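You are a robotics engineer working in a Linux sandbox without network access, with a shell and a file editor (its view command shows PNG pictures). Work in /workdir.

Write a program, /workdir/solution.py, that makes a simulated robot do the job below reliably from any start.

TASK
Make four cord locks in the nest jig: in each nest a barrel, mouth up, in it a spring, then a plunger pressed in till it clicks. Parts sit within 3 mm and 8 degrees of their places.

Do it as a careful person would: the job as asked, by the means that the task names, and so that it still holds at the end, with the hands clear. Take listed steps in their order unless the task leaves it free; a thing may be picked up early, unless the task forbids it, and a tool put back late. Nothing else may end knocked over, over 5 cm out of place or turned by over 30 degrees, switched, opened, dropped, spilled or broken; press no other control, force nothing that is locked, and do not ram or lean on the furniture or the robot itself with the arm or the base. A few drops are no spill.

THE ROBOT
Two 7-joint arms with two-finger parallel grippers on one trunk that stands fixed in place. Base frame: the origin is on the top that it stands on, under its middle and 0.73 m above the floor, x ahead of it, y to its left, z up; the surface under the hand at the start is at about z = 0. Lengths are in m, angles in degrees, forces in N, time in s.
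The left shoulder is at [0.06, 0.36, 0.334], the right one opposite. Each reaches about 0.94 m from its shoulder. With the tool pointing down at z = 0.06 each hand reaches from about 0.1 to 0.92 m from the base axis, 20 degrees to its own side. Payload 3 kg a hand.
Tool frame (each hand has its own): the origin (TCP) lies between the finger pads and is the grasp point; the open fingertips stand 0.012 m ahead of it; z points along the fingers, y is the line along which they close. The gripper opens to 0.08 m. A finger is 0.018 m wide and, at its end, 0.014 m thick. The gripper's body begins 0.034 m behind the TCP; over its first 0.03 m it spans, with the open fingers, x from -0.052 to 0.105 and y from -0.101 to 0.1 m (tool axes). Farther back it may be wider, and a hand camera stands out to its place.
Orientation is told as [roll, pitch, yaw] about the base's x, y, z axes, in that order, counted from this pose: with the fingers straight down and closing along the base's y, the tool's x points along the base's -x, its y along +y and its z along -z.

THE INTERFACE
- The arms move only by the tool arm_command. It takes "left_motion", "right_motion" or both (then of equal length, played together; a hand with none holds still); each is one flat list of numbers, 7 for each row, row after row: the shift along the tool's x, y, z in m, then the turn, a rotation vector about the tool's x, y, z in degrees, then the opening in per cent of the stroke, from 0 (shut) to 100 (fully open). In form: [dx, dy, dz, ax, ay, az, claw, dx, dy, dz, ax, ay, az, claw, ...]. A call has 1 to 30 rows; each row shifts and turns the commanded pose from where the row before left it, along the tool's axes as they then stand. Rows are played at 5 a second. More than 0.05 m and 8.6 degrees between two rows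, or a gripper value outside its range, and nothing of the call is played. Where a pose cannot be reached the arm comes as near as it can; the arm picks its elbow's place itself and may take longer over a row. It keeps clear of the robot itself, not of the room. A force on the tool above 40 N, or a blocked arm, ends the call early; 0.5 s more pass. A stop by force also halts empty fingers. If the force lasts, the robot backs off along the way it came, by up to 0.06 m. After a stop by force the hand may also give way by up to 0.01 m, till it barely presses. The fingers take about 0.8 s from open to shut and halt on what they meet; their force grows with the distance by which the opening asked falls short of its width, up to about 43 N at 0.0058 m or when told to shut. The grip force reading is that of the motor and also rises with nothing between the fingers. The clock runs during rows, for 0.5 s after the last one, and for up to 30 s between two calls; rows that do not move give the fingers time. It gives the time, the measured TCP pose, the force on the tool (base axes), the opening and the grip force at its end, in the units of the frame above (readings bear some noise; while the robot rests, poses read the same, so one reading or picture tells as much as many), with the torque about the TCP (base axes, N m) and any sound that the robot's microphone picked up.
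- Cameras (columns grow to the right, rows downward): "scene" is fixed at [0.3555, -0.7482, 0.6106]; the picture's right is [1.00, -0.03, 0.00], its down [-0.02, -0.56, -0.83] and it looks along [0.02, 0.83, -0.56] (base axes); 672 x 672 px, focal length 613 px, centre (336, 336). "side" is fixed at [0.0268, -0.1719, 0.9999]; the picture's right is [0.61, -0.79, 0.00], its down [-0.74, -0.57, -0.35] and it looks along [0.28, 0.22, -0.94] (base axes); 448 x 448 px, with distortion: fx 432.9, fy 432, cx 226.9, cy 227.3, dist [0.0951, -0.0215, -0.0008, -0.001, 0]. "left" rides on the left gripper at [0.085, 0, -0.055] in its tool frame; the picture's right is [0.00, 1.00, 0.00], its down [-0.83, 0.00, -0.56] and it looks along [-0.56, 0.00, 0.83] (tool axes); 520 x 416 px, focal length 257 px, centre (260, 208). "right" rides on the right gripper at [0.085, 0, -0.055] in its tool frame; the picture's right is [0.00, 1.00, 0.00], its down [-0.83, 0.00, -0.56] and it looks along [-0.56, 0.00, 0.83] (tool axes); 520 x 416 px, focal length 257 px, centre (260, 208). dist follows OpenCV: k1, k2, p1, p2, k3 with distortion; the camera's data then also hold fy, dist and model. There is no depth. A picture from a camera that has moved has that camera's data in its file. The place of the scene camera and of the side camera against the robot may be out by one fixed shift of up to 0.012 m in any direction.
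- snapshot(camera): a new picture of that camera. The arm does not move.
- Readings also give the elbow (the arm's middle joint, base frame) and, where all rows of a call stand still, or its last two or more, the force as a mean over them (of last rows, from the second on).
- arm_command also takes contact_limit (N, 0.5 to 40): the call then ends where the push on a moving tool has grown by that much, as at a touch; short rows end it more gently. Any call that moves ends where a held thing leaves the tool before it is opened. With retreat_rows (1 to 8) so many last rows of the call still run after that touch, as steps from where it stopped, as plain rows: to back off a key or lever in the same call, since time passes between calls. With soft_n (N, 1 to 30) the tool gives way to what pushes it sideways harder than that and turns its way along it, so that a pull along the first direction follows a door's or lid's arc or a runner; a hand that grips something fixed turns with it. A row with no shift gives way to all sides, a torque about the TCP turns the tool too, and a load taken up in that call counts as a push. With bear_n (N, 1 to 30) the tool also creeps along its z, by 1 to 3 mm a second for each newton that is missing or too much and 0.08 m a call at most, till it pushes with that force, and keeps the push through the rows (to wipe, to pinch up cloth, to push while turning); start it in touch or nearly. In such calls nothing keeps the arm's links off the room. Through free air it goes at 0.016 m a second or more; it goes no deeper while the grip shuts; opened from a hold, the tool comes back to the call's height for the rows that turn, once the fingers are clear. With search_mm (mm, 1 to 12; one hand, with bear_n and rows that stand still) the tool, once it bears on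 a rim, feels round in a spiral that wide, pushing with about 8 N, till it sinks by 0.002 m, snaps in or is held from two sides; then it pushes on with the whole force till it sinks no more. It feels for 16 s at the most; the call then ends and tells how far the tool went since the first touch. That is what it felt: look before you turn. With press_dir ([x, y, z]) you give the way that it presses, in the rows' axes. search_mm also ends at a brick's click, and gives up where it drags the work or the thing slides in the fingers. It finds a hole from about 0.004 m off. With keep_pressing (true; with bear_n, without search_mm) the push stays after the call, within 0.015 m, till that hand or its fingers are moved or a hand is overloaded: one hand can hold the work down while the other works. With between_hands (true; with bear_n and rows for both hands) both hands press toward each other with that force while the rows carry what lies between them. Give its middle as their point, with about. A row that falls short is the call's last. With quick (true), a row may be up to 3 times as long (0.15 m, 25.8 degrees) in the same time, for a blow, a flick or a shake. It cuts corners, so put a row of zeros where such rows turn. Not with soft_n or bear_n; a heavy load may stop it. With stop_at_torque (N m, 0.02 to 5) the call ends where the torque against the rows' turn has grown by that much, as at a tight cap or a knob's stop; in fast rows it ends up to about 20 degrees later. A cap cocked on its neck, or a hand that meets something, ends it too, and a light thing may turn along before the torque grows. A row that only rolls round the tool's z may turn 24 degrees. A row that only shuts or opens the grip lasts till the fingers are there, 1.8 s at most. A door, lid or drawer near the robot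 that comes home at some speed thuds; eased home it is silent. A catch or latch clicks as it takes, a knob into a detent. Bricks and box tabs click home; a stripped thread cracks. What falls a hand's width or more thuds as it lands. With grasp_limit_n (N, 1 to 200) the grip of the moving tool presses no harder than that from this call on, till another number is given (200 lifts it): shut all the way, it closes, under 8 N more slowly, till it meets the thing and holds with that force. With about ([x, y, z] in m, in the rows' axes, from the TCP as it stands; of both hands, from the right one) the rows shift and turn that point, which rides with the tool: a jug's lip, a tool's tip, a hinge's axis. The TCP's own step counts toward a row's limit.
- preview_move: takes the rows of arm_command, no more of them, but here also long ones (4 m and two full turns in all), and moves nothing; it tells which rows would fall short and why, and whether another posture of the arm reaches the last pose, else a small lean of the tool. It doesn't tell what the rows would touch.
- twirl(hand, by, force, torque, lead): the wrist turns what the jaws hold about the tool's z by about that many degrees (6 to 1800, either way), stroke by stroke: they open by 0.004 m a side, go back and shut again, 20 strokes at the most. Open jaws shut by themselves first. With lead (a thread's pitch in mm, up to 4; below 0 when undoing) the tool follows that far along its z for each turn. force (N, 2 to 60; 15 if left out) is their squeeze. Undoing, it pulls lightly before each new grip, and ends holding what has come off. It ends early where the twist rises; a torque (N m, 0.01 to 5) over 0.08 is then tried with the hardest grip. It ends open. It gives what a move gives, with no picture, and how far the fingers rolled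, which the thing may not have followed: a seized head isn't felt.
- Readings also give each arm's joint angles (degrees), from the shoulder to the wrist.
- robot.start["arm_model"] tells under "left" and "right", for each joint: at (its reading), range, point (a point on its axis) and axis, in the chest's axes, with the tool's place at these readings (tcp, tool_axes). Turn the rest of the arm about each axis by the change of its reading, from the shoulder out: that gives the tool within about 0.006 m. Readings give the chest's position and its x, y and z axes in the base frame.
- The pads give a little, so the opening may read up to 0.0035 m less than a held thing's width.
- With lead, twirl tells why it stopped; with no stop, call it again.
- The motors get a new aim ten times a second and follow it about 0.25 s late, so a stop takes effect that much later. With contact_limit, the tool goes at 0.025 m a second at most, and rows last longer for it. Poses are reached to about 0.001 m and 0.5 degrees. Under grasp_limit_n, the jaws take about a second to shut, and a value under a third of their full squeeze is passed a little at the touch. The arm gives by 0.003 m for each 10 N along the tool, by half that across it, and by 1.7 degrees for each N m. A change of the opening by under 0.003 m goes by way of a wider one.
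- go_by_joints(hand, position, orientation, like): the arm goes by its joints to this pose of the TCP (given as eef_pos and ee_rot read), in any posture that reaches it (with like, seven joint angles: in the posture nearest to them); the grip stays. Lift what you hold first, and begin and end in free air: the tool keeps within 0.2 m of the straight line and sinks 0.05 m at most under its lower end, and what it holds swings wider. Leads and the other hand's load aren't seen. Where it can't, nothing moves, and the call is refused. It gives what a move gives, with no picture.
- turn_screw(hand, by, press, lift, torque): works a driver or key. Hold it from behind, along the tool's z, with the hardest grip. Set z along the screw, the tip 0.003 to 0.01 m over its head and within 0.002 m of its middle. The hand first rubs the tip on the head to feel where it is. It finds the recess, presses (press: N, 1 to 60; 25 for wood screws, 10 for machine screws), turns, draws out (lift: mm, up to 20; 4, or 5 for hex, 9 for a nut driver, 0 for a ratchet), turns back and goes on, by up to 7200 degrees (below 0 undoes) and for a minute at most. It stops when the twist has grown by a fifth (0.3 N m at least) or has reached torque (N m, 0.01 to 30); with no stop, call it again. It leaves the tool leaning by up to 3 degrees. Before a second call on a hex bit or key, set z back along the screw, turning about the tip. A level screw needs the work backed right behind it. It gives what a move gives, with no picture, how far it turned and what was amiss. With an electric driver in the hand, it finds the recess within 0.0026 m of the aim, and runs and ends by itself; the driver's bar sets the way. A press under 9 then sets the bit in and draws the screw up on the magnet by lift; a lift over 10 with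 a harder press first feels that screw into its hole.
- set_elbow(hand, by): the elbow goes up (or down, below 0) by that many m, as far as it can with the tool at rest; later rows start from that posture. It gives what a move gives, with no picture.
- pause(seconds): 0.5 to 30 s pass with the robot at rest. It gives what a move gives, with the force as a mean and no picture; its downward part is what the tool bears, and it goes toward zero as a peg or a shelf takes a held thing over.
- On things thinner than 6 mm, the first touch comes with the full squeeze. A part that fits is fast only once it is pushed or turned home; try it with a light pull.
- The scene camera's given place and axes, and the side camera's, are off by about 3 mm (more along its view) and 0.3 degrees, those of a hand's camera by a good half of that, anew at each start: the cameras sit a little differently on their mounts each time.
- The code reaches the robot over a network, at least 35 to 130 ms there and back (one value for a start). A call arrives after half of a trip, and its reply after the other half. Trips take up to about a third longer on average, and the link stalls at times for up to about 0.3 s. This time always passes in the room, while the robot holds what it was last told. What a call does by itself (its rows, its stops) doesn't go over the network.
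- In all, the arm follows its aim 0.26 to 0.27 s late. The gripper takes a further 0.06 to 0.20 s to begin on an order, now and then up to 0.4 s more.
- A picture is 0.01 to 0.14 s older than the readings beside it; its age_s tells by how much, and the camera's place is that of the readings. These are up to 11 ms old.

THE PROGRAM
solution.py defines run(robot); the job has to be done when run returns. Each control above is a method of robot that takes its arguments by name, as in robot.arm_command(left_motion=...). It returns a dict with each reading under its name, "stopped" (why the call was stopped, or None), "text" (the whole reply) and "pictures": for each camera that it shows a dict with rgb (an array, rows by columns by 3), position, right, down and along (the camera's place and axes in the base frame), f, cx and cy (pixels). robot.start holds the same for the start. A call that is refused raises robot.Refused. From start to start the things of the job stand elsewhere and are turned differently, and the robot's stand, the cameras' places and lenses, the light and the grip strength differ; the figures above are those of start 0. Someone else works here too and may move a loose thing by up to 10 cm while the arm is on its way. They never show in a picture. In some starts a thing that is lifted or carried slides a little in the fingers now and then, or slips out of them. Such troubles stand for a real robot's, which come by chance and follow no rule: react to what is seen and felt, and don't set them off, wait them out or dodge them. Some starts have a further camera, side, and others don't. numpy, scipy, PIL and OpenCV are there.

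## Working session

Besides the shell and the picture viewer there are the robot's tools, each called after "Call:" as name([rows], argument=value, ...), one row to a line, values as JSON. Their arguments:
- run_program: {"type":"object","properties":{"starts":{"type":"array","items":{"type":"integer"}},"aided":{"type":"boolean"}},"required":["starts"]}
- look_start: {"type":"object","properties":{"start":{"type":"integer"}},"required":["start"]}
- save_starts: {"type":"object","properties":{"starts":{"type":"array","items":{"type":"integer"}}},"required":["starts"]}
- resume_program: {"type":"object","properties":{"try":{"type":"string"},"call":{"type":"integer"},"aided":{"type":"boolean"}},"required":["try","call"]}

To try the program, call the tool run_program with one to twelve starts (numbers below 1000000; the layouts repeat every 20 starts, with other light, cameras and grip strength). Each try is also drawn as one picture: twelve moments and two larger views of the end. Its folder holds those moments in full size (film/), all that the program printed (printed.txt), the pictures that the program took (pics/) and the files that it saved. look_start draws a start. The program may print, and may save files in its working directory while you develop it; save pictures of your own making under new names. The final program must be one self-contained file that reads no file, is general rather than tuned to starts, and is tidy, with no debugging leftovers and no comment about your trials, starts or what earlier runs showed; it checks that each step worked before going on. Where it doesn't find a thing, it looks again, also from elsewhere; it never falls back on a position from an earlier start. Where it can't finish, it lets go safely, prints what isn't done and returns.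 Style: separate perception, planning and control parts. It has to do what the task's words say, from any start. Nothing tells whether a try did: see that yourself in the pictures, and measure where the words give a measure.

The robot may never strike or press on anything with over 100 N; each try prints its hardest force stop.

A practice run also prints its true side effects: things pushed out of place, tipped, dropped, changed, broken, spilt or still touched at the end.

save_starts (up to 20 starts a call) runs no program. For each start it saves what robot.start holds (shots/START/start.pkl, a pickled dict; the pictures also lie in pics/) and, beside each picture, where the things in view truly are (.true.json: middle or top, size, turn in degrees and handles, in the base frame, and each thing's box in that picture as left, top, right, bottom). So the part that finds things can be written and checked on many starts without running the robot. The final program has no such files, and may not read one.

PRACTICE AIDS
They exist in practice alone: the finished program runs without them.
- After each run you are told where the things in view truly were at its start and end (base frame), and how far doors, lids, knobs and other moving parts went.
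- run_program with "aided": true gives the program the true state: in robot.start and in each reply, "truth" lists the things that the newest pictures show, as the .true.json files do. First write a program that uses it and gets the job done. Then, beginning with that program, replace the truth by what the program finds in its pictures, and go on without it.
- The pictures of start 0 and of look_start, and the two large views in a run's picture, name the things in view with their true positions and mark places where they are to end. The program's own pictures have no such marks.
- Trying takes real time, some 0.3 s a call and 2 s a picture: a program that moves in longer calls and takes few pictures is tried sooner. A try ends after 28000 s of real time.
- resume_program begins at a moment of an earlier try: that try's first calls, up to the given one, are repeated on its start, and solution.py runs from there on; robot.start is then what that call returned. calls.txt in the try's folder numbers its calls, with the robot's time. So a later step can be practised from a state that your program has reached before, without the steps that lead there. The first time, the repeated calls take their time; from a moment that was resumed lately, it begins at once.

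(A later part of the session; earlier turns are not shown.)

```bash
cd /workdir && cat src/13_scene.py src/14_close.py
```

```text
# ---- What else stands on the bench ----------------------------------------------------

FLAT_TOP, TRAY_FLOOR, TRAY_RIM_WIDTH, HOLDER_HOLE_FLOOR = 0.011, 0.004, 0.009, 0.006
PRESS_ROD_TOP, TALLEST = 0.14, 0.28
WORK_AREA = box_corners((0.02, 0.7), (-0.54, 0.52), (0.0,))


def find_flats(views):
    """The corners of the red tray and of the wooden holder, by name."""
    grid = bench_grid(FLAT_TOP - 0.003)
    blue, red = median_of_views([view.look_up(view.hue, grid) for view in views], 2).transpose(2, 0, 1)
    flats = {}
    for name, mask in (("tray", red > 0.4), ("holder", (red > 0.1) & (blue < -0.11))):
        labels, count = ndimage.label(cv2.morphologyEx(np.uint8(mask), cv2.MORPH_OPEN, disc(3)))
        for label in range(1, count + 1):
            box = cv2.minAreaRect(grid[labels == label][:, :2].copy())
            if 0.07 < min(box[1]) < 0.125 and 0.13 < max(box[1]) < 0.185:
                flats[name] = np.array([[*xy, z] for xy in cv2.boxPoints(box) for z in (0, FLAT_TOP)])
    return flats


class Ground:
    """The surfaces on which parts rest: the bench, the jig, the tray and the holder."""

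    def __init__(self, jig, flats):
        self.jig, self.flats = jig, flats
        flanges, block = (footprint(hull) for hull in jig.hulls())
        self.heights = np.zeros(block.shape, np.float32)
        for corners in flats.values():
            self.heights[footprint(corners)] = FLAT_TOP
        if "tray" in flats:
            floor = cv2.erode(np.uint8(footprint(flats["tray"])), disc(TRAY_RIM_WIDTH / CELL))
            self.heights[floor > 0] = TRAY_FLOOR
        self.heights[flanges], self.heights[block] = JIG_FLANGE_TOP, JIG_TOP
        for nest in jig.nests():
            self.heights[footprint(nest + (NEST_RADIUS - CELL) * RING)] = NEST_FLOOR
        hollowed = np.where(flanges & ~block, np.float32(0.003), self.heights)
        if "holder" in flats:
            hollowed[footprint(flats["holder"])] = HOLDER_HOLE_FLOOR
        self.bounds = cv2.erode(hollowed, disc(3)), cv2.dilate(self.heights, disc(1))

    @property
    def hulls(self):
        return (*self.jig.hulls(), *self.flats.values())

    def resting_heights(self, part):
        """The lowest and the highest that a part's centre can be when it rests where it is."""
        points = part.points
        cells = cells_of(points)
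        return [part.centre[2] + (bound[cells] - points[:, 2]).max() for bound in self.bounds]


def likely_spots(views, images, clutter, levels, size):
    """Spots of about that size, off the clutter, where most views agree on the evidence."""
    grids = np.array([bench_grid(z, size / 2) for z in levels])
    votes = np.array([blur(median_of_views([view.look_up(image, grid, view.unobstructed)
                                            for view, image in zip(views, images)], 2), 1.3)
                      for grid in grids])
    cluttered = (distance_to(clutter < 0.02) * CELL > 0.025) & ~footprint(0.14 * RING)
    votes *= (footprint(WORK_AREA) & ~cluttered)[cells_of(grids)]
    labels, count = ndimage.label((votes == cv2.dilate(votes.max(0), disc(4))) & (votes > 0.1))
    peaks = ndimage.maximum_position(votes, labels, range(1, count + 1))
    return [grids[peak].astype(float) for peak in sorted(peaks, key=lambda peak: -votes[peak])[:40]]


def find_parts(views, scene):
    """The parts that a scene does not hold yet, and the thumb nuts that look like them."""
    found = []
    for shapes, axes, evidence, levels, size in (
            ((BARREL, PLUNGER, THUMB_NUT), RESTING_AXES, "plastic", (0.011, 0.02, 0.03, 0.04), 0.006),
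            ((SPRING,), SPRING_AXES, "wire", (0.007, 0.014, 0.021), 0.004)):
        known = [hull for part in scene.parts() + found for hull in part.hulls]
        images = [np.where(view.stencil(known, grow=2), np.float32(-0.2), getattr(view, evidence))
                  for view in views]
        for spot in likely_spots(views, images, scene.clutter, levels, size):
            others, showing = scene.parts() + found, views_of(spot, views)
            if len(showing) < 2 or any(np.linalg.norm(spot - p.centre) < p.shape.radius for p in others):
                continue
            matcher = Matcher(showing, spot, scene.ground, others)
            part = max((matcher.best([shape], [UP] if shape is THUMB_NUT else axes) for shape in shapes),
                       key=lambda p: p.score)
            if part.convincing:
                found.append(part)
    return found


def carve_heights(views, parts):
    """An upper bound on the height of all but these parts, for each cell of the bench's grid.

    A point is free where views see the bench, or a known low thing, through it.
    """
    hulls = [hull for part in parts for hull in part.hulls]
    masks = []
    for view in views:
        unknown = ~(view.bare | view.stencil([*view.low_things, *hulls], grow=3))
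        masks.append(np.dstack([view.bare, unknown, unknown & ~view.large_things()]))
    heights, standing, beside = np.float32(0), True, False
    for z in np.arange(0.01, TALLEST, 0.01):
        grid = bench_grid(z, 2 * CELL) + np.float32([CELL / 2, CELL / 2, 0])
        looks = np.array([view.look_up(mask, grid) for view, mask in zip(views, masks)])
        seen = np.isfinite(looks[..., 0]).sum(0)
        bare, unknown, narrow = (looks > [0.8, 0.2, 0.2]).sum(0).transpose(2, 0, 1)
        standing = (standing | beside & (seen >= 3)) & (unknown >= 0.8 * seen)
        if z < 0.12:
            # Shiny things mirror the bench in their sides and show only their tops.
            standing |= (narrow >= 3) & (bare <= 0.2 * unknown) & (unknown >= 0.5 * seen)
        heights = np.where(standing, np.float32(z + 0.005), heights)
        # A thing may lean out over its own foot.
        beside = (distance_to(standing) <= 3) & (heights > 0) & (z > 0.08)
    return ndimage.grey_opening(heights, 2).repeat(2, 0).repeat(2, 1)


def map_clutter(views, parts):
    """The clutter's heights, with an allowance for what the views cannot make out."""
    heights, grid = carve_heights(views, parts), bench_grid(0.015)
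    # Few views reach the tops of tall things, so these are widened and carried on to the rear.
    tops = heights * ((heights > 0.15) & (grid[..., 0] > 0.25))
    tops = cv2.dilate(tops, np.ones((15, 37)), anchor=(18, 14)) * (distance_to(heights > 0) * CELL < 0.005)
    # The green press base carries thin rods.
    green = median_of_views([view.look_up(view.hue[..., 1], grid) for view in views], 2) < -0.25
    rods = PRESS_ROD_TOP * (distance_to(distance_to(green) * CELL > 0.014) * CELL > 0.04)
    return np.float32(np.max([heights, tops, rods], 0))


# ---- Close looks ----------------------------------------------------------------------

ASSEMBLY = (BARREL, SPRING, PLUNGER)
SEATS = {BARREL: NEST_FLOOR, SPRING: 0.0105, PLUNGER: 0.024}
BARREL_TOP = NEST_FLOOR + BARREL.height
# A nest's stage is the number of parts in it, and one more once the plunger has clicked.
UNPRESSED, FINISHED = 3, 4
SURE_QUALITY = {BARREL: 0.55, SPRING: 0.27, PLUNGER: 0.8, THUMB_NUT: 0.5}


def seated(shape, nest):
    return Part.standing(shape, np.r_[nest[:2], SEATS[shape]])


@dataclass
class Scene:
    """All that is known of the bench."""
    ground: Ground
    clutter: np.ndarray
    loose: list
    stages: list

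    @property
    def nests(self):
        return self.ground.jig.nests()

    def parts(self, but=None):
        fitted = [seated(shape, nest) for nest, stage in zip(self.nests, self.stages)
                  for shape in ASSEMBLY[:stage]]
        return [part for part in self.loose if part is not but] + fitted


def identify(views, guess, scene):
    """The kind, place and attitude of the part that close views show near a guess."""
    matcher = Matcher(views, guess.centre, scene.ground, scene.parts(but=guess))
    centre = matcher.place(guess, 0.012).centre
    if guess.shape is SPRING:
        rests = [matcher.best([SPRING], SPRING_AXES, centre)]
    else:
        rests = [matcher.best([BARREL, PLUNGER], RESTING_AXES, centre),
                 matcher.best([THUMB_NUT], [UP], centre)]
    rest = matcher.place(max(rests, key=lambda part: part.score), 0.002)
    if abs(rest.axis[2]) < 0.5:
        rest = matcher.refine(rest)
    free = matcher.refine(matcher.best([rest.shape], [rest.axis] + SLANTED_AXES, rest.centre, 0.004))
    return free if free.score > 1.1 * rest.score and angle_between(free.axis, rest.axis) > 18 else rest


def relocate(views, part, scene):
    return Matcher(views, part.centre, scene.ground, scene.parts(but=part)).place(part, 0.005)


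def count_in_nest(view, nest, load=None):
    """How many parts a view shows in a nest; None if it has no good sight of that."""
    barrel, spring, plunger = (seated(shape, nest) for shape in ASSEMBLY)
    top = barrel.at(BARREL.height)
    slant = angle_between(unit(view.eye.p - top), UP)
    outline = view.stencil([barrel.centre + 0.9 * (barrel.points - barrel.centre)])
    hidden = ~view.clear | view.stencil(load.carried_by(view.tool).hulls if load else [], grow=4)
    if (slant > 44 or view.pixel_size(top) > 0.001 or hidden[outline].any()
            or sample(~hidden, view.project(barrel.points[None])).min() < 1):
        return None
    grey, mouth = view.grey, view.stencil([top + 0.8 * BORE_RADIUS * RING])
    body = grey[outline & ~view.stencil([top + BORE_RADIUS * RING], grow=1)]
    steel = np.percentile(sample(grey, view.project(nest + 0.021 * RING[None])), 75)
    if np.percentile(grey[mouth], 10) > 0.65 * np.median(body):
        patch = Patch(view, plunger.centre, view.clear, [nest])
        if np.median(body) < 0.43 * steel and patch.outline_quality(plunger) > 0.45:
            return 3
        return 0
    if np.percentile(body, 75) > 0.43 * steel:
        return 0
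    # The barrel has some play, so the darkest of several places is taken to miss its bright rim.
    coils = np.argwhere(mouth & view.stencil(spring.hulls))[:, ::-1]
    shifts = view.project(top + 0.001 * RING) - view.project(top)
    shine = sample(grey, coils + shifts[:, None]).mean(1).min() / np.median(body) - 0.38
    if abs(shine) < 0.014 * (slant - 29):
        return None
    return 2 if shine > 0 else 1


def count_by_vote(views, nest):
    counts = [count for view in views if (count := count_in_nest(view, nest)) is not None]
    return max(counts, key=counts.count, default=None)


def barrel_is_upright(views, nest, ground):
    matcher = Matcher(views, seated(BARREL, nest).centre, ground)
    return matcher.best([BARREL], RESTING_AXES + SLANTED_AXES, reach=0.002).tilt == 0


def sag(views, load):
    """How far a held part seems to have slid toward the fingertips, seen against several backgrounds."""
    view = views[-1]
    part = load.carried_by(view.tool)
    patches = [Patch(replace(view, picture={**view.picture, "rgb": other.picture["rgb"]}),
                     part.centre, view.clear) for other in views]
    patch = patches[-1]
    if load.shape is SPRING:
        lines = np.min([other.thin_lines for other in patches], 0)
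        usual = np.median(lines[sample(view.stencil(part.hulls), patch.pixels) > 0]) + 1e-3
        terms = [(np.clip(2 * lines / usual - 1, -1, 0.7) * patch.usable, np.max(patch.covers(part), 0))]
    else:
        terms = zip(np.mean([other.edges for other in patches], 0), drawn_edges(patch.covers(part)))
    drops = np.linspace(-0.005, 0.006, 45)
    pixels = view.project(part.centre + drops[None, :, None] * view.tool.R[:, 2]) - patch.corner
    return drops[sample(correlate(terms), pixels).argmax()]
```

```bash
cd /workdir && cat src/23_grasp.py src/24_task.py src/30_arm.py
```

```text
# ---- Grips, and where to put things ---------------------------------------------------

GRIP_HEIGHTS = {BARREL: 0.011, SPRING: 0.0105, PLUNGER: 0.014}
PAD_DEPTH = 0.0035
JAW_PLAY = 0.008
LEANS = (0, 15, -15, 28, -24, 38, -29, 44, 49, -33, 54)
FINE_LEANS = (*LEANS, 3, -3, 6, -6, 10, -10, 21, -20, 34, -27)
PAD_PLACES = (0.0, 0.003, -0.003, 0.0055, -0.0055, 0.007, -0.007)


@dataclass(frozen=True, eq=False)
class Goal:
    """A point to put a part on, a level that the fingers must stay over, and the longest fall.

    A part that lies there with its head toward one of the headings can be stood up.
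    """
    spot: np.ndarray
    rim: float
    fall: float
    nest: int | None = None
    headings: frozenset = frozenset()

    def awkwardness(self, part):
        """The cost of leaving a part lying in such a way that it can't well be stood up."""
        if abs(part.tilt - 90) > 45:
            return 0
        along = unit(part.axis * [1, 1, 0])
        return 2 * max(4 - sum(angle_between(along, direction(90, h)) < 30 for h in self.headings), 0)


def nest_goal(scene, nest, shape):
    rim, fall = {BARREL: (JIG_TOP + 0.0012, 0.007), SPRING: (BARREL_TOP + 0.001, 0.018),
                 PLUNGER: (BARREL_TOP, 0.0)}[shape]
    return Goal(seated(shape, scene.nests[nest]).at(0), rim, fall, nest)


def goal_under(part):
    foot = part.points[:, 2].min()
    return Goal(np.r_[part.centre[:2], foot], foot, 0.0)


def bench_goals(space, parts, near, count):
    """Free places on the bench, with much room round them."""
    taken = np.any([footprint(part.points) for part in parts] + [footprint(0.12 * RING)], 0)
    room = np.minimum(space.reaches[..., 0], distance_to(taken) * CELL)
    grid = bench_grid(0.0).astype(float)
    worth = (np.minimum(room, 0.11) + 0.3 * np.minimum(space.reaches[..., 8], 0.15)
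             - 0.06 * np.linalg.norm(grid - near, axis=2))
    worth[(room < 0.035) | (np.abs(grid[..., 0] - 0.34) > 0.2) | (np.abs(grid[..., 1]) > 0.42)] = -1
    goals = []
    while len(goals) < count and worth.max() > -1:
        spot = grid[np.unravel_index(worth.argmax(), worth.shape)]
        goals.append(Goal(spot, 0.0, 0.004))
        worth[np.linalg.norm(grid - spot, axis=2) < 0.15] = -1
    return goals


@dataclass(frozen=True)
class Grip:
    """The point of a part's axis that the pads take, its place on them, and the tool's angles."""
    height: float
    lift: float
    width: float
    pad_x: float
    lean: float
    yaws: tuple

    def poses(self, part):
        poses = [Pose.leaning(part.at(self.height) + self.lift * UP, yaw, self.lean) for yaw in self.yaws]
        return [pose.shifted(-pose.R @ [self.pad_x, 0, FINGER_TIP - PAD_DEPTH]) for pose in poses]


@dataclass(frozen=True, eq=False)
class Transfer:
    """A plan to take a part and put it down; held is the part in the tool's frame."""
    grip: Grip
    pick: Reach
    put: Reach
    held: Part
    goal: Goal
    cost: float


def grip_options(part, tilts, fine):
    """Grips that let a part be put down at one of the tilts: (cost, grip, lean at putting down)."""
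    lying = abs(part.tilt - 90) < 15
    # A lying part swings into line with jaws that come a little askew.
    headings = np.degrees(np.arctan2(part.axis[1], part.axis[0])) + ([0, 20, -20] if lying and fine else [0])
    across = GRIP_HEIGHTS[part.shape] - 0.001 * (part.tilt > 135), 2 * part.shape.radius
    if abs(part.axis[2]) > 0.999:
        yaws = tuple(range(0, 360, 5 if fine else 15))
        ways = [(*across, sense, yaws) for sense in ((1, -1) if part.tilt else (1,))]
    else:
        ways = [(*across, sense, tuple(headings + 90 - 90 * sense)) for sense in (1, -1)]
    if lying and tilts == [part.tilt]:
        ways.append((part.shape.height / 2, part.shape.height, 0, (*headings + 90, *headings - 90)))
    options = []
    lifts = (0, 0.002) if fine and tilts[0] == part.tilt else (0,)
    for (height, width, sense, yaws), tilt, lean, pad_x, lift in itertools.product(
            ways, tilts, FINE_LEANS if fine else LEANS, PAD_PLACES, lifts):
        put_lean = lean - sense * (part.tilt - tilt)
        cost = (abs(lean) / 50 + abs(put_lean) / 50 + (pad_x / 0.005) ** 2
                + abs(tilt - tilts[0]) / 6 + (sense == 0) + (lift > 0))
        if min(LEANS) <= put_lean <= max(LEANS):
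            options.append((cost, Grip(height, lift, width, pad_x, lean, yaws), put_lean))
    return sorted(options, key=lambda option: option[0])


def put_poses(held, lean, goal, opening):
    """The tool's poses at which a held part can be let go onto a goal, and how far it then falls."""
    level = Pose.leaning(np.zeros(3), 0, lean)
    lowest, tips = (level.outward(x)[:, 2].min() for x in (held.points, finger_points(opening)))
    fall = max(goal.rim + 1.1 * FINGER_GAP - tips - (goal.spot[2] - lowest), 0)
    poses = [Pose.leaning(goal.spot + (fall - lowest) * UP, yaw, lean) for yaw in range(0, 360, 15)]
    return [pose.shifted(-pose.R @ held.centre * [1, 1, 0]) for pose in poses], fall


def plan_transfer(navigator, posture, part, goals, tilts, fine=False):
    """The cheapest way for an arm to bring a part to one of the goals; None if it has none."""
    @cache
    def picks(grip):
        opening = grip.width + JAW_PLAY
        poses = grip.poses(part)
        if poses[0].outward(finger_points(opening))[:, 2].min() < FINGER_GAP:
            return []
        return navigator.reaches(poses, opening, skip=part)

    def cheapest(cost, grip, lean, goal):
        held = part.seen_from(grip.poses(part)[0])
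        poses, fall = put_poses(held, lean, goal, grip.width + JAW_PLAY)
        puts = navigator.reaches(poses, grip.width + JAW_PLAY, part) if fall <= goal.fall else []
        puts = [replace(put, cost=put.cost + goal.awkwardness(held.carried_by(put.pose))) for put in puts]
        cost += fall / (goal.fall + 0.001)
        return min((Transfer(grip, pick, put, held, goal, cost + pick.cost + put.cost
                             + 0.1 * joint_travel(posture, pick.hover.posture)
                             + 0.3 * joint_travel(pick.hover.posture, put.hover.posture))
                    for pick in picks(grip) for put in puts), key=lambda plan: plan.cost, default=None)

    plans = (cheapest(*option, goal) for option in grip_options(part, tilts, fine)
             if picks(option[1]) for goal in goals)
    return min(itertools.islice(filter(None, plans), 12 if fine else 5),
               key=lambda plan: plan.cost, default=None)


# ---- The order of work, and the choice of arm -----------------------------------------

TRIMS = (0.0, 0.004, 0.008)
STANDING_TILTS, LYING_TILTS = [0, 5, 9, 13], [96, 103, 110]


class Planner:
    """Decides what is done next and how. Its methods give None where they find no way."""

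    def __init__(self, scene, arms):
        self.scene, self.arms = scene, arms
        self.space = cache(lambda trim: Space(scene.ground, scene.clutter, trim))

    def navigator(self, arm, trim=0.0):
        other, = (other for other in self.arms if other is not arm)
        return Navigator(arm.kinematics, other.kinematics, self.space(trim), self.scene.parts(), arm.mishaps)

    def part_in_the_way(self):
        return next((part for part in self.scene.loose if part.shape in ASSEMBLY and any(
            apart(part.centre, nest) < 0.02 and stage == 0
            for nest, stage in zip(self.scene.nests, self.scene.stages))), None)

    def likeliest(self, shape, trouble_spots):
        """The loose part that looks most like a shape; those that gave trouble come later."""
        def promise(part):
            return part.quality * 0.85 ** sum(apart(part.centre, spot) < 0.015 for spot in trouble_spots)

        return max((part for part in self.scene.loose if part.shape is shape), key=promise, default=None)

    def leg(self, arm, start, end):
        routes = (self.navigator(arm, trim).route(start, end, arm.width) for trim in TRIMS)
        return next(filter(None, routes), None)

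    def route(self, arm, end):
        """The stances of a way to an end: directly, or else back along the trail and by the park."""
        if direct := self.leg(arm, arm.stance, end):
            return direct
        park, back = park_stance(arm.kinematics), arm.trail[::-1]
        if onward := self.leg(arm, park, end):
            for count, stance in enumerate(back):
                if home := self.leg(arm, stance, park):
                    return back[1:count + 1] + home + onward
        return None

    def viewpoints(self, arms, spot, count, slant, taken, distances):
        """The arm that sees a spot best, with its viewpoints."""
        eyes = [view.eye.p for view in taken]
        options = [(arm, self.navigator(arm).viewpoints(spot, arm.posture, count, slant, eyes, distances))
                   for arm in arms]
        return min(options, key=lambda o: sum(reach.cost - 20 for reach in o[1]) + o[0].parked)

    def with_headings(self, goal, part):
        """Finds the headings along which a hand can lean far enough over a goal to stand a part up."""
        poses = [Pose.leaning(goal.spot + 0.017 * UP, yaw, 50) for yaw in range(0, 360, 15)]
        return replace(goal, headings=frozenset(
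            round(reach.pose.roll_pitch_yaw()[2]) % 360
            for arm in self.arms for reach in self.navigator(arm).reaches(poses, 0.035, part)))

    def transfer(self, part, nest):
        """An arm and its plan to bring a part into a nest, or else a step nearer to that.

        A part that doesn't stand upright is turned and put on the bench first; so is one that can
        only be taken in a way in which it can't be fitted. With no nest, the bench is the aim.
        """
        bench = bench_goals(self.space(0.0), self.scene.parts(but=part), part.centre, 3)
        bench = [self.with_headings(goal, part) if part.tilt else goal for goal in bench]
        if nest is not None and part.tilt == 0:
            aim = [nest_goal(self.scene, nest, part.shape)], [0]
        else:
            aim = bench, STANDING_TILTS if part.tilt < 115 else LYING_TILTS
        for trim, (goals, tilts) in itertools.product(TRIMS, (aim, (bench, [part.tilt]))):
            options = [(arm, plan) for arm in self.arms if (plan := plan_transfer(
                self.navigator(arm, trim), arm.posture, part, goals, tilts, fine=trim > 0))]
            if options:
                return min(options, key=lambda o: o[1].cost + 0.6 * o[0].parked)
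        return None

    def way_to_bench(self, arm):
        """A reach and a goal at which an arm can put its load down as it now hangs."""
        lean, opening = arm.aim.roll_pitch_yaw()[1], arm.width + JAW_PLAY
        options = []
        for rank, goal in enumerate(bench_goals(self.space(0.0), self.scene.parts(), arm.aim.p, 9)):
            poses, _ = put_poses(arm.load, lean, goal, opening)
            options += [(reach.cost + 0.3 * (rank + joint_travel(arm.posture, reach.hover.posture)),
                         reach, goal) for reach in self.navigator(arm).reaches(poses, opening)]
        return min(options, key=lambda option: option[0])[1:] if options else None

    def fingertip_press(self, nest):
        """An arm and its reach to just over a plunger's cap, with shut fingers."""
        spot = seated(PLUNGER, self.scene.nests[nest]).at(PLUNGER.height + FINGER_TIP + 0.005)
        poses = [Pose.leaning(spot, yaw, 0) for yaw in range(0, 360, 15)]
        return min(((arm, reach) for arm in self.arms for reach in self.navigator(arm).reaches(poses, 0.0)),
                   key=lambda o: o[1].cost + 0.6 * o[0].parked, default=None)


# ======================================================================================
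# Control
# ======================================================================================

class Setback(Exception):
    """A step did not work out; it is tried again in another way."""


class Surprise(Setback):
    """Things are not as they were last seen; the job goes on after a new survey."""


class Refusal(Setback):
    """A move could not be begun; the arm stands as it stood."""


class Slip(Surprise):
    """A part fell out of the fingers."""


class Arm:
    """One arm with its gripper and camera: sends the commands and keeps the readings.

    aim is the commanded pose, trail lists the stances taken in free air, and load is the part
    held, in the tool's frame.
    """

    def __init__(self, robot, side):
        self.robot, self.side = robot, side
        chest = Pose(np.array(robot.start["chest position"]), np.array(robot.start["chest axes"]).T)
        self.kinematics = Kinematics(robot.start["arm_model"][side], chest)
        self.camera = Camera()
        self.trail, self.mishaps = [], Mishaps()
        self.load, self.parked, self.heard_click = None, False, False
        self._read(robot.start)
        self._stay()
        self.opening = min(self.width, STROKE)

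    @property
    def pose(self):
        return self.reading.shifted(self.camera.error[0])

    @property
    def stance(self):
        return self.trail[-1]

    def _read(self, reply):
        self.reading = Pose.from_reading(reply[f"{self.side}_eef_pos"], reply[f"{self.side}_ee_rot"])
        self.posture = np.radians(reply[f"{self.side}_joint angles"])
        self.width = reply[f"{self.side}_gripper_width"]
        self.heard_click |= bool(re.search(r"^heard.*(snap|click)", reply["text"], re.MULTILINE))

    def _stay(self):
        self.aim = self.pose
        self.trail.append(Stance(self.pose, self.posture))

    def _send(self, control, **arguments):
        try:
            reply = control(**arguments)
        except self.robot.Refused as refusal:
            raise Refusal(f"a move was refused ({refusal})") from None
        self._read(reply)
        return reply

    def _play(self, rows, **options):
        motion = [float(x) for row in rows for x in (*row, 100 * self.opening / STROKE)]
        return self._send(self.robot.arm_command, **{f"{self.side}_motion": motion}, **options)

    def _check(self, reply, touched=False):
        load = self.load
        if load and (self.width < 1.2 * load.shape.radius or "left the tool" in (reply["stopped"] or "")):
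            self.let_go()
            raise Slip(f"the {load.shape.name} slipped out of the fingers")
        if reply["stopped"] and not touched:
            raise Surprise(f"a move ended early ({reply['stopped']})")
        if "out of reach" in reply["text"]:
            raise Setback("a pose was out of reach")

    @contextmanager
    def attempt(self, pose):
        """Lays the blame for a setback on a pose, so that the next plan avoids it."""
        try:
            yield
        except Setback as setback:
            if not isinstance(setback, Slip):
                self.mishaps.poses.append(pose)
            raise

    def swing(self, stance):
        """Goes to a stance by the joints."""
        swing = self.stance.posture, stance.posture
        try:
            reply = self._send(self.robot.go_by_joints, hand=self.side,
                               position=(stance.pose.p - self.camera.error[0]).tolist(),
                               orientation=stance.pose.roll_pitch_yaw().tolist(),
                               like=np.degrees(stance.posture).tolist())
        except Refusal:
            self.mishaps.swings.append(swing)
            raise
        self.parked = False
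        if reply["stopped"]:
            self.mishaps.swings.append(swing)
            self._stay()
        else:
            self.aim = stance.pose
            self.trail.append(stance)
        self._check(reply)

    def slide(self, pose, step=0.02, touch=None):
        """Goes to a pose in a straight line; tells whether a touch of that force ended the move."""
        start, shift = self.aim, pose.p - self.aim.p
        turn = Rotation.from_matrix(start.R.T @ pose.R).as_rotvec()
        count = max(np.linalg.norm(shift) / step, np.degrees(np.linalg.norm(turn)) / 8)
        count = int(np.clip(np.ceil(count), 1, 30))
        axes = [start.R @ Rotation.from_rotvec(turn * i / count).as_matrix() for i in range(count)]
        rows = [[*(shift @ R / count), *np.degrees(turn / count)] for R in axes]
        reply = self._play(rows, **({"contact_limit": touch} if touch else {}))
        if touched := "as much as was asked" in (reply["stopped"] or ""):
            done = (self.pose.p - start.p) @ shift / max(shift @ shift, 1e-12)
            self.aim = Pose(start.p + np.clip(done, 0, 1) * shift, pose.R)
        else:
            self.aim = self.pose if reply["stopped"] or "out of reach" in reply["text"] else pose
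        self._check(reply, touched)
        return touched

    def settle(self, pose, tolerance):
        """Nudges the tool until it reads the given position."""
        for _ in range(6):
            miss = pose.p - self.pose.p
            if np.linalg.norm(miss) > 0.008:
                raise Setback("the hand did not get where it should")
            if np.linalg.norm(miss) < tolerance:
                break
            self.slide(self.aim.shifted(0.75 * miss))

    def retreat(self):
        """Slides back into free air."""
        if np.linalg.norm(self.stance.pose.p - self.aim.p) > 0.001:
            self.slide(self.stance.pose, 0.012)

    def grip(self, opening, squeeze=None):
        self.opening = min(opening, STROKE)
        self._play([np.zeros(6)], **({"grasp_limit_n": squeeze} if squeeze else {}))

    def let_go(self):
        self.load = None
        self.grip(self.width + JAW_PLAY)

    def look(self, low_things=()):
        picture = self.robot.snapshot(camera=self.side)["pictures"][self.side]
        return View(picture, self.camera, self.reading, self.width, low_things)
```

```bash
cd /workdir && cat src/31_job.py; cat dev/t74.py; cat dev/mess.py
```

```text
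SQUEEZES = {BARREL: 20, SPRING: 9, PLUNGER: 30}
HARMLESS_SAG = {BARREL: 0.004, SPRING: 0.0026, PLUNGER: 0.0021}
PRESSES = (8, 18)
MOST_SURVEYS, MOST_STEPS = 10, 60
SEARCH_SPOTS = box_corners((0.18, 0.4), (-0.33, -0.11, 0.11, 0.33), (0.0,))


class Job:
    """Carries the job out, one arm at a time, and checks each step."""

    def __init__(self, robot):
        self.arms = [Arm(robot, side) for side in ("right", "left")]
        self.scene = self.planner = self.way_back = None
        self.stages = [0] * len(NEST_OFFSETS)
        self.trouble_spots = []
        self.surveys = self.vain_surveys = self.regrips = 0

    # ---- Moving and looking ----

    def travel(self, arm, stance):
        """Brings an arm to a stance, with the other one parked; a refused route is planned anew."""
        for other in self.arms:
            if other is not arm:
                self.park(other)
        with arm.attempt(stance.pose):
            for _ in range(3):
                route = self.planner.route(arm, stance) if self.planner else [stance]
                if not route:
                    break
                with suppress(Refusal):
                    for stop in route:
                        arm.swing(stop)
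                    return
            raise Refusal("there is no clear way")

    def park(self, arm):
        if not arm.parked:
            self.travel(arm, park_stance(arm.kinematics))
            arm.parked = True

    def look(self, arm):
        return arm.look(self.scene.ground.hulls)

    def look_at(self, spot, count, slant, arms=None, taken=(), distances=VIEW_DISTANCES):
        """Views of a spot from different sides; a viewpoint that can't be reached is replaced."""
        views = []
        for _ in range(3):
            arm, reaches = self.planner.viewpoints(
                arms or self.arms, spot, count - len(views), slant, [*taken, *views], distances)
            with suppress(Refusal):
                for reach in reaches:
                    self.travel(arm, reach.hover)
                    views.append(self.look(arm))
                break
        return views

    def adopt(self, ground, views, loose):
        """Makes these findings the ones to plan with."""
        self.scene = Scene(ground, None, loose, self.stages)
        self.scene.clutter = map_clutter(views, self.scene.parts())
        self.planner = Planner(self.scene, self.arms)

    def overview(self):
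        views = []
        for arm in self.arms:
            self.park(arm)
        for arm in self.arms:
            arm.grip(0.04)
            for stance in survey_stances(arm.kinematics):
                with suppress(Refusal):
                    arm.swing(stance)
                    views.append(arm.look())
            arm.swing(park_stance(arm.kinematics))
            arm.parked = True
            learn_bench_colour(arm.camera, views)
        return views

    def survey(self):
        """Finds the jig, what is in it, the loose parts and the clutter."""
        self.surveys += 1
        views = self.overview()
        jig = find_jig(views)
        if jig is None:
            raise Surprise("the jig was not found")
        ground = Ground(jig, find_flats(views))
        self.adopt(ground, [view.knowing(ground) for view in views], [])
        middle = jig.nests().mean(0)
        close = [view for arm in self.arms[::-1] for view in self.look_at(middle, 4, 14, [arm])]
        jig, misfit = calibrate(close, jig) if close else (jig, np.inf)
        if misfit > 0.4:
            raise Surprise("the jig does not look as it should from near")
        ground = Ground(jig, find_flats(views))
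        views = [view.knowing(ground) for view in views + close]
        self.take_stock(views[-len(close):], ground)
        bench = Scene(ground, self.scene.clutter, [], self.stages)
        self.adopt(ground, views, find_parts(views, bench))
        self.vain_surveys += 1
        if self.vain_surveys > 1:
            self.adopt(ground, views, find_parts(views + self.search(), bench))

    def search(self):
        """Further views of the bench, at another slant each time."""
        slant = (34, 14, 54)[self.vain_surveys % 3]
        return [view for spot in sorted(SEARCH_SPOTS, key=lambda spot: spot[1])
                for view in self.look_at(spot, 2, slant, distances=VIEW_DISTANCES[1:])]

    def take_stock(self, views, ground):
        """Brings the nests' stages in line with what the views show."""
        for index, nest in enumerate(ground.jig.nests()):
            count, stage = count_by_vote(views, nest), self.stages[index]
            if count not in (None, min(stage, UNPRESSED)) and (stage or barrel_is_upright(views, nest, ground)):
                self.stages[index] = count

    def examine(self, guess):
        """Looks at a part from near; gives its place and attitude, and the views."""
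        views = self.look_at(guess.centre, 2, 34) or self.no_way(f"look at the {guess.shape.name}")
        part = identify(views, guess, self.scene)
        if part.tilt or part.shape is not guess.shape or part.quality < SURE_QUALITY[part.shape]:
            views += self.look_at(part.centre, 2, 54, taken=views)
            part = identify(views, guess, self.scene)
        if part.quality < SURE_QUALITY[part.shape]:
            raise Surprise(f"the {guess.shape.name} is not where it was seen")
        self.scene.loose[self.scene.loose.index(guess)] = part
        return part, views

    def confirm(self, arm, nest, stage):
        """Checks that a nest shows the parts of a stage, if need be from further sides."""
        spot, count = self.scene.nests[nest], min(stage, UNPRESSED)
        if (count_in_nest(self.look(arm), spot) != count
                and count_by_vote(self.look_at(spot + 0.01 * UP, 3, 14), spot) != count):
            raise Surprise(f"the {ASSEMBLY[count - 1].name} does not sit in its place")
        self.stages[nest] = stage
        self.vain_surveys = self.regrips = 0
        self.forget_mishaps()

    def forget_mishaps(self):
        for arm in self.arms:
            arm.mishaps = Mishaps()

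    def no_way(self, deed):
        self.forget_mishaps()
        raise Surprise(f"no way was found to {deed}")

    # ---- Handling parts ----

    def pinpoint(self, arm, part, views):
        """Looks at a part once more, with the camera of the hand that is about to take it."""
        view = self.look(arm)
        seen = relocate([view], part, self.scene)
        if seen.quality < 0 or (seen.convincing and apart(seen.centre, part.centre) > 0.004):
            raise Surprise(f"the {part.shape.name} is no longer where it was")
        own = [view] * bool(seen.convincing) + [other for other in views if other.camera is arm.camera]
        return relocate(own or views, part, self.scene)

    def pick_up(self, arm, plan, part, views):
        arm.grip(plan.grip.width + JAW_PLAY)
        self.travel(arm, plan.pick.hover)
        with arm.attempt(plan.pick.pose):
            seen = self.pinpoint(arm, part, views)
            pose = plan.pick.pose.shifted((seen.centre - part.centre) * [1, 1, 0])
            if arm.slide(pose.shifted(0.001 * unit(arm.aim.p - pose.p)), 0.01, touch=5):
                raise Surprise("the hand touched something on its way")
            arm.settle(pose, 0.001)
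            arm.grip(0.0, SQUEEZES[part.shape])
            if not -0.004 < arm.width - plan.grip.width < 0.0015:
                arm.grip(max(arm.width, plan.grip.width) + JAW_PLAY)
                raise Surprise(f"the fingers did not close on the {part.shape.name}")
        load = seen.seen_from(arm.pose)
        arm.load = replace(load, centre=load.centre * [1, 0, 1])
        self.way_back = plan.pick, goal_under(seen)
        self.scene.loose.remove(part)
        arm.retreat()

    def line_up(self, arm, reach, goal):
        """Brings the load to just over a goal; gives the way that is left, and the load's sag."""
        self.travel(arm, reach.hover)
        views = [self.look(arm)]
        if goal.nest is not None and not self.regrips and count_in_nest(
                views[0], self.scene.nests[goal.nest], arm.load) not in (None, self.stages[goal.nest]):
            self.regrips += 1
            raise Surprise("the nest does not look as it was left")
        load = arm.load.carried_by(reach.pose)
        rise = max(goal.rim - load.points[:, 2].min(), 0) + 0.005
        over = reach.pose.shifted(np.r_[(goal.spot - load.centre)[:2], rise])
        with arm.attempt(reach.pose):
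            arm.slide(over.shifted(0.001 * UP), 0.012)
            arm.settle(over, 0.0008)
        return rise, sag(views + [self.look(arm)], arm.load)

    def put_on_bench(self, arm, reach, goal):
        rise, slid = self.line_up(arm, reach, goal)
        if arm.slide(arm.aim.shifted((np.clip(slid, -0.001, 0.004) - rise) * UP), 0.003, touch=3):
            arm.slide(arm.aim.shifted(0.001 * UP))
        self.scene.loose.append(arm.load.carried_by(arm.pose))
        arm.let_go()
        arm.retreat()

    def fit(self, arm, reach, goal):
        """Puts the load into its nest, and presses it home if it is a plunger."""
        shape = arm.load.shape
        rise, slid = self.line_up(arm, reach, goal)
        if abs(slid) > HARMLESS_SAG[shape] and self.regrips < 2:
            self.regrips += 1
            raise Setback(f"the {shape.name} has slid in the fingers")
        arm.heard_click = False
        touched = arm.slide(arm.aim.shifted(-rise * UP), touch=3)
        if touched and not arm.heard_click and arm.pose.p[2] - reach.pose.p[2] > 0.003 + max(slid, 0):
            arm.mishaps.poses.append(reach.pose)
            raise Surprise(f"the {shape.name} did not go in")
        if shape is PLUNGER:
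            self.press(arm, 0.006)
        arm.let_go()
        arm.retreat()
        self.confirm(arm, goal.nest, self.stages[goal.nest] + 1 + (shape is PLUNGER and arm.heard_click))

    def press(self, arm, depth):
        """Presses down, first lightly and then harder, until a click is heard."""
        for force in PRESSES:
            if not arm.heard_click:
                arm.slide(arm.aim.shifted(-depth * UP), 0.002, touch=force)

    def press_with_fingertips(self, nest):
        arm, reach = self.planner.fingertip_press(nest) or self.no_way("press the plunger")
        arm.grip(0.0, SQUEEZES[PLUNGER])
        self.travel(arm, reach.hover)
        arm.heard_click = False
        arm.slide(reach.pose, 0.01, touch=3)
        self.press(arm, 0.012)
        if not arm.heard_click:
            raise Surprise("the plunger did not click")
        arm.retreat()
        self.confirm(arm, nest, FINISHED)

    def handle(self, guess, nest):
        """Brings a part into a nest, or one step nearer to it."""
        self.trouble_spots.append(guess.centre)
        part, views = self.examine(guess)
        if part.shape is guess.shape:
            arm, plan = self.planner.transfer(part, nest) or self.no_way(f"take the {part.shape.name}")
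            self.pick_up(arm, plan, part, views)
            put = self.put_on_bench if plan.goal.nest is None else self.fit
            put(arm, plan.put, plan.goal)
        self.trouble_spots.pop()

    # ---- The job as a whole ----

    def step(self):
        """Does the next thing: all barrels, then all springs, then the plungers. False if none is left."""
        if stray := self.planner.part_in_the_way():
            self.handle(stray, None)
            return True
        for stage, nest in sorted((stage, nest) for nest, stage in enumerate(self.stages) if stage < FINISHED):
            if stage == UNPRESSED:
                self.press_with_fingertips(nest)
                return True
            if part := self.planner.likeliest(ASSEMBLY[stage], self.trouble_spots):
                self.handle(part, nest)
                return True
        if min(self.stages) < FINISHED and self.vain_surveys < 4:
            raise Surprise(f"a {ASSEMBLY[min(self.stages)].name} is missing")
        return self.final_look()

    def final_look(self):
        """Tells whether the nests turn out to need more work."""
        before = list(self.stages)
        self.take_stock(self.look_at(self.scene.nests.mean(0), 3, 14), self.scene.ground)
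        return self.stages != before

    def free_hand(self, arm):
        """Gets a hand out into free air, and anything that it holds safely down."""
        for attempt in range(4):
            with suppress(Setback):
                arm.retreat()
                if arm.load:
                    way = self.planner.way_to_bench(arm) if attempt < 3 else None
                    self.put_on_bench(arm, *(way or self.way_back))
                return
        with suppress(Setback):
            if arm.load:
                arm.slide(arm.aim.shifted(-arm.aim.p[2] * UP), 0.003, touch=3)
            arm.let_go()
            arm.retreat()

    def work(self):
        stale = True
        for _ in range(MOST_STEPS):
            try:
                if stale and self.surveys == MOST_SURVEYS:
                    return
                if stale:
                    self.survey()
                    stale = False
                if not self.step():
                    return
            except Setback as setback:
                print(f"Setback: {setback}.")
                stale |= isinstance(setback, Surprise)
                for arm in self.arms:
                    self.free_hand(arm)

    def run(self):
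        for arm in self.arms:
            with suppress(Setback):
                arm.slide(arm.aim.shifted(max(0, 0.33 - arm.aim.p[2]) * UP))
                arm.slide(park_stance(arm.kinematics).pose, step=0.045)
            with suppress(Setback):
                arm.swing(park_stance(arm.kinematics))
            arm.parked = True
        self.work()
        for arm in self.arms:
            with suppress(Setback):
                self.park(arm)
        lacks = ("no barrel", "no spring", "no plunger", "a plunger that has not clicked")
        undone = [f"nest {nest + 1} has {lacks[stage]}" for nest, stage in enumerate(self.stages)
                  if stage < FINISHED]
        print("Not done: " + "; ".join(undone) + "." if undone else "All four cord locks are made.")


def run(robot):
    Job(robot).run()
import data
from data import *
C=[o for o in idcases() if o['tname']=='barrel' and not((o['true']['tilt']==0 and (o['run']>'017' or o['k']%4)) or o['true']['tilt']==101 or (o['k']>300 and o['true']['tilt'] in (59,180)))]
for arg in sys.argv[1:]:
  data.BP,data.BT,data.BW,data.BL,data.BH=[float(x) for x in arg.split(',')]
  R={0:[],180:[],90:[]}; bad=[]
  for o in C:
    V=[replace(v) for v in o['V']]; m=Matcher(V,o['c'],o['G']); c=m.place(Part(BARREL,o['c'],UP),.006).centre
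    A=[m.place(Part(BARREL,c,a),.003) for a in RESTING_AXES+SLANTED_AXES]
    up,dn=m.place(A[0],.002),m.place(A[1],.002); free=m.refine(max(A[2:],key=lambda p:p.score)); tt=o['true']['tilt']
    fs=free.score*(18<free.tilt<162)
    if tt==0: R[0].append(up.score/max(dn.score,fs))
    elif tt==180: R[180].append(dn.score/max(up.score,fs))
    else:
        R[90].append(fs/max(up.score,dn.score))
        if abs(tt-free.tilt)>10: bad.append('%s/%d %d:%d'%(o['run'][-3:],o['k'],tt,free.tilt))
  print(arg,{k:(len(v),np.sort(v)[:5].round(2).tolist()) for k,v in R.items()},bad,flush=True)


# ---- development only: sets parts down gently in awkward attitudes, then starts the job afresh ----
def _lay(job, shape, tilt, goal=None, which=None):
    for guess in [which] if which else sorted((p for p in job.scene.loose if p.shape is shape and not p.tilt and apart(p.centre, job.scene.nests.mean(0)) > .06), key=lambda p: -p.quality):
        def plans(part):
            goals = [goal] if goal else bench_goals(job.planner.space(0.0), job.scene.parts(but=part), part.centre, 9)[2:5]
            return [(a, pl) for a in job.arms if (pl := plan_transfer(job.planner.navigator(a), a.posture, part, goals, [tilt]))]
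        if not plans(guess): continue
        part, views = job.examine(guess)
        if o := plans(part):
            arm, plan = min(o, key=lambda x: x[1].cost)
            job.pick_up(arm, plan, part, views); job.put_on_bench(arm, plan.put, plan.goal)
            print('LAID', shape.name, tilt, plan.goal.spot); return job.scene.loose[-1]
    print('NOT LAID', shape.name, tilt)
def _mess(robot):
    rng = np.random.default_rng(int(abs(robot.start['left_wrist_force'][0] * 1e3 + robot.start['right_eef_pos'][1] * 1e5)))
    job = Job(robot); work = job.work
    def arrange():
        job.survey(); N = lambda i, z, dx=0, dy=0: np.r_[job.scene.nests[i][:2] + [dx, dy], z]
        fit = lambda shape, n: job.handle(job.planner.likeliest(shape, []), n)
        side = rng.choice([-1, 1]); across = rng.random() < .5
        steps = [lambda: fit(BARREL, 0), lambda: fit(BARREL, 1), lambda: fit(SPRING, 0),
                 (lambda: _lay(job, SPRING, 78, Goal(N(1, .030), .031, .005))) if across else lambda: fit(SPRING, 1),
                 lambda: _lay(job, PLUNGER, rng.choice([0, 12]), Goal(N(0, .027), .031, .002)),
                 lambda: _lay(job, BARREL, rng.choice([45, 85]), Goal(N(2, .009), .018, .007)),
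                 lambda: _lay(job, SPRING, rng.choice([0, 78]), Goal(N(2, .017, side * .017, .022), .017, .005)),
                 lambda: _lay(job, SPRING, 78),
                 lambda: (p := _lay(job, BARREL, 85)) and rng.random() < .5 and _lay(job, BARREL, 170, which=p)]
        for step in steps:
            for _ in range(3):
                try: step(); break
                except Setback as s:
                    print('Mess setback', s)
                    for arm in job.arms: job.free_hand(arm)
                    job.survey()
    job.work = arrange; job.run(); print('ARRANGED at call', robot.n)
    robot.start = {**robot.start, **robot.last}
_job = _run
def _run(robot):
    _mess(robot); _job(robot)
```

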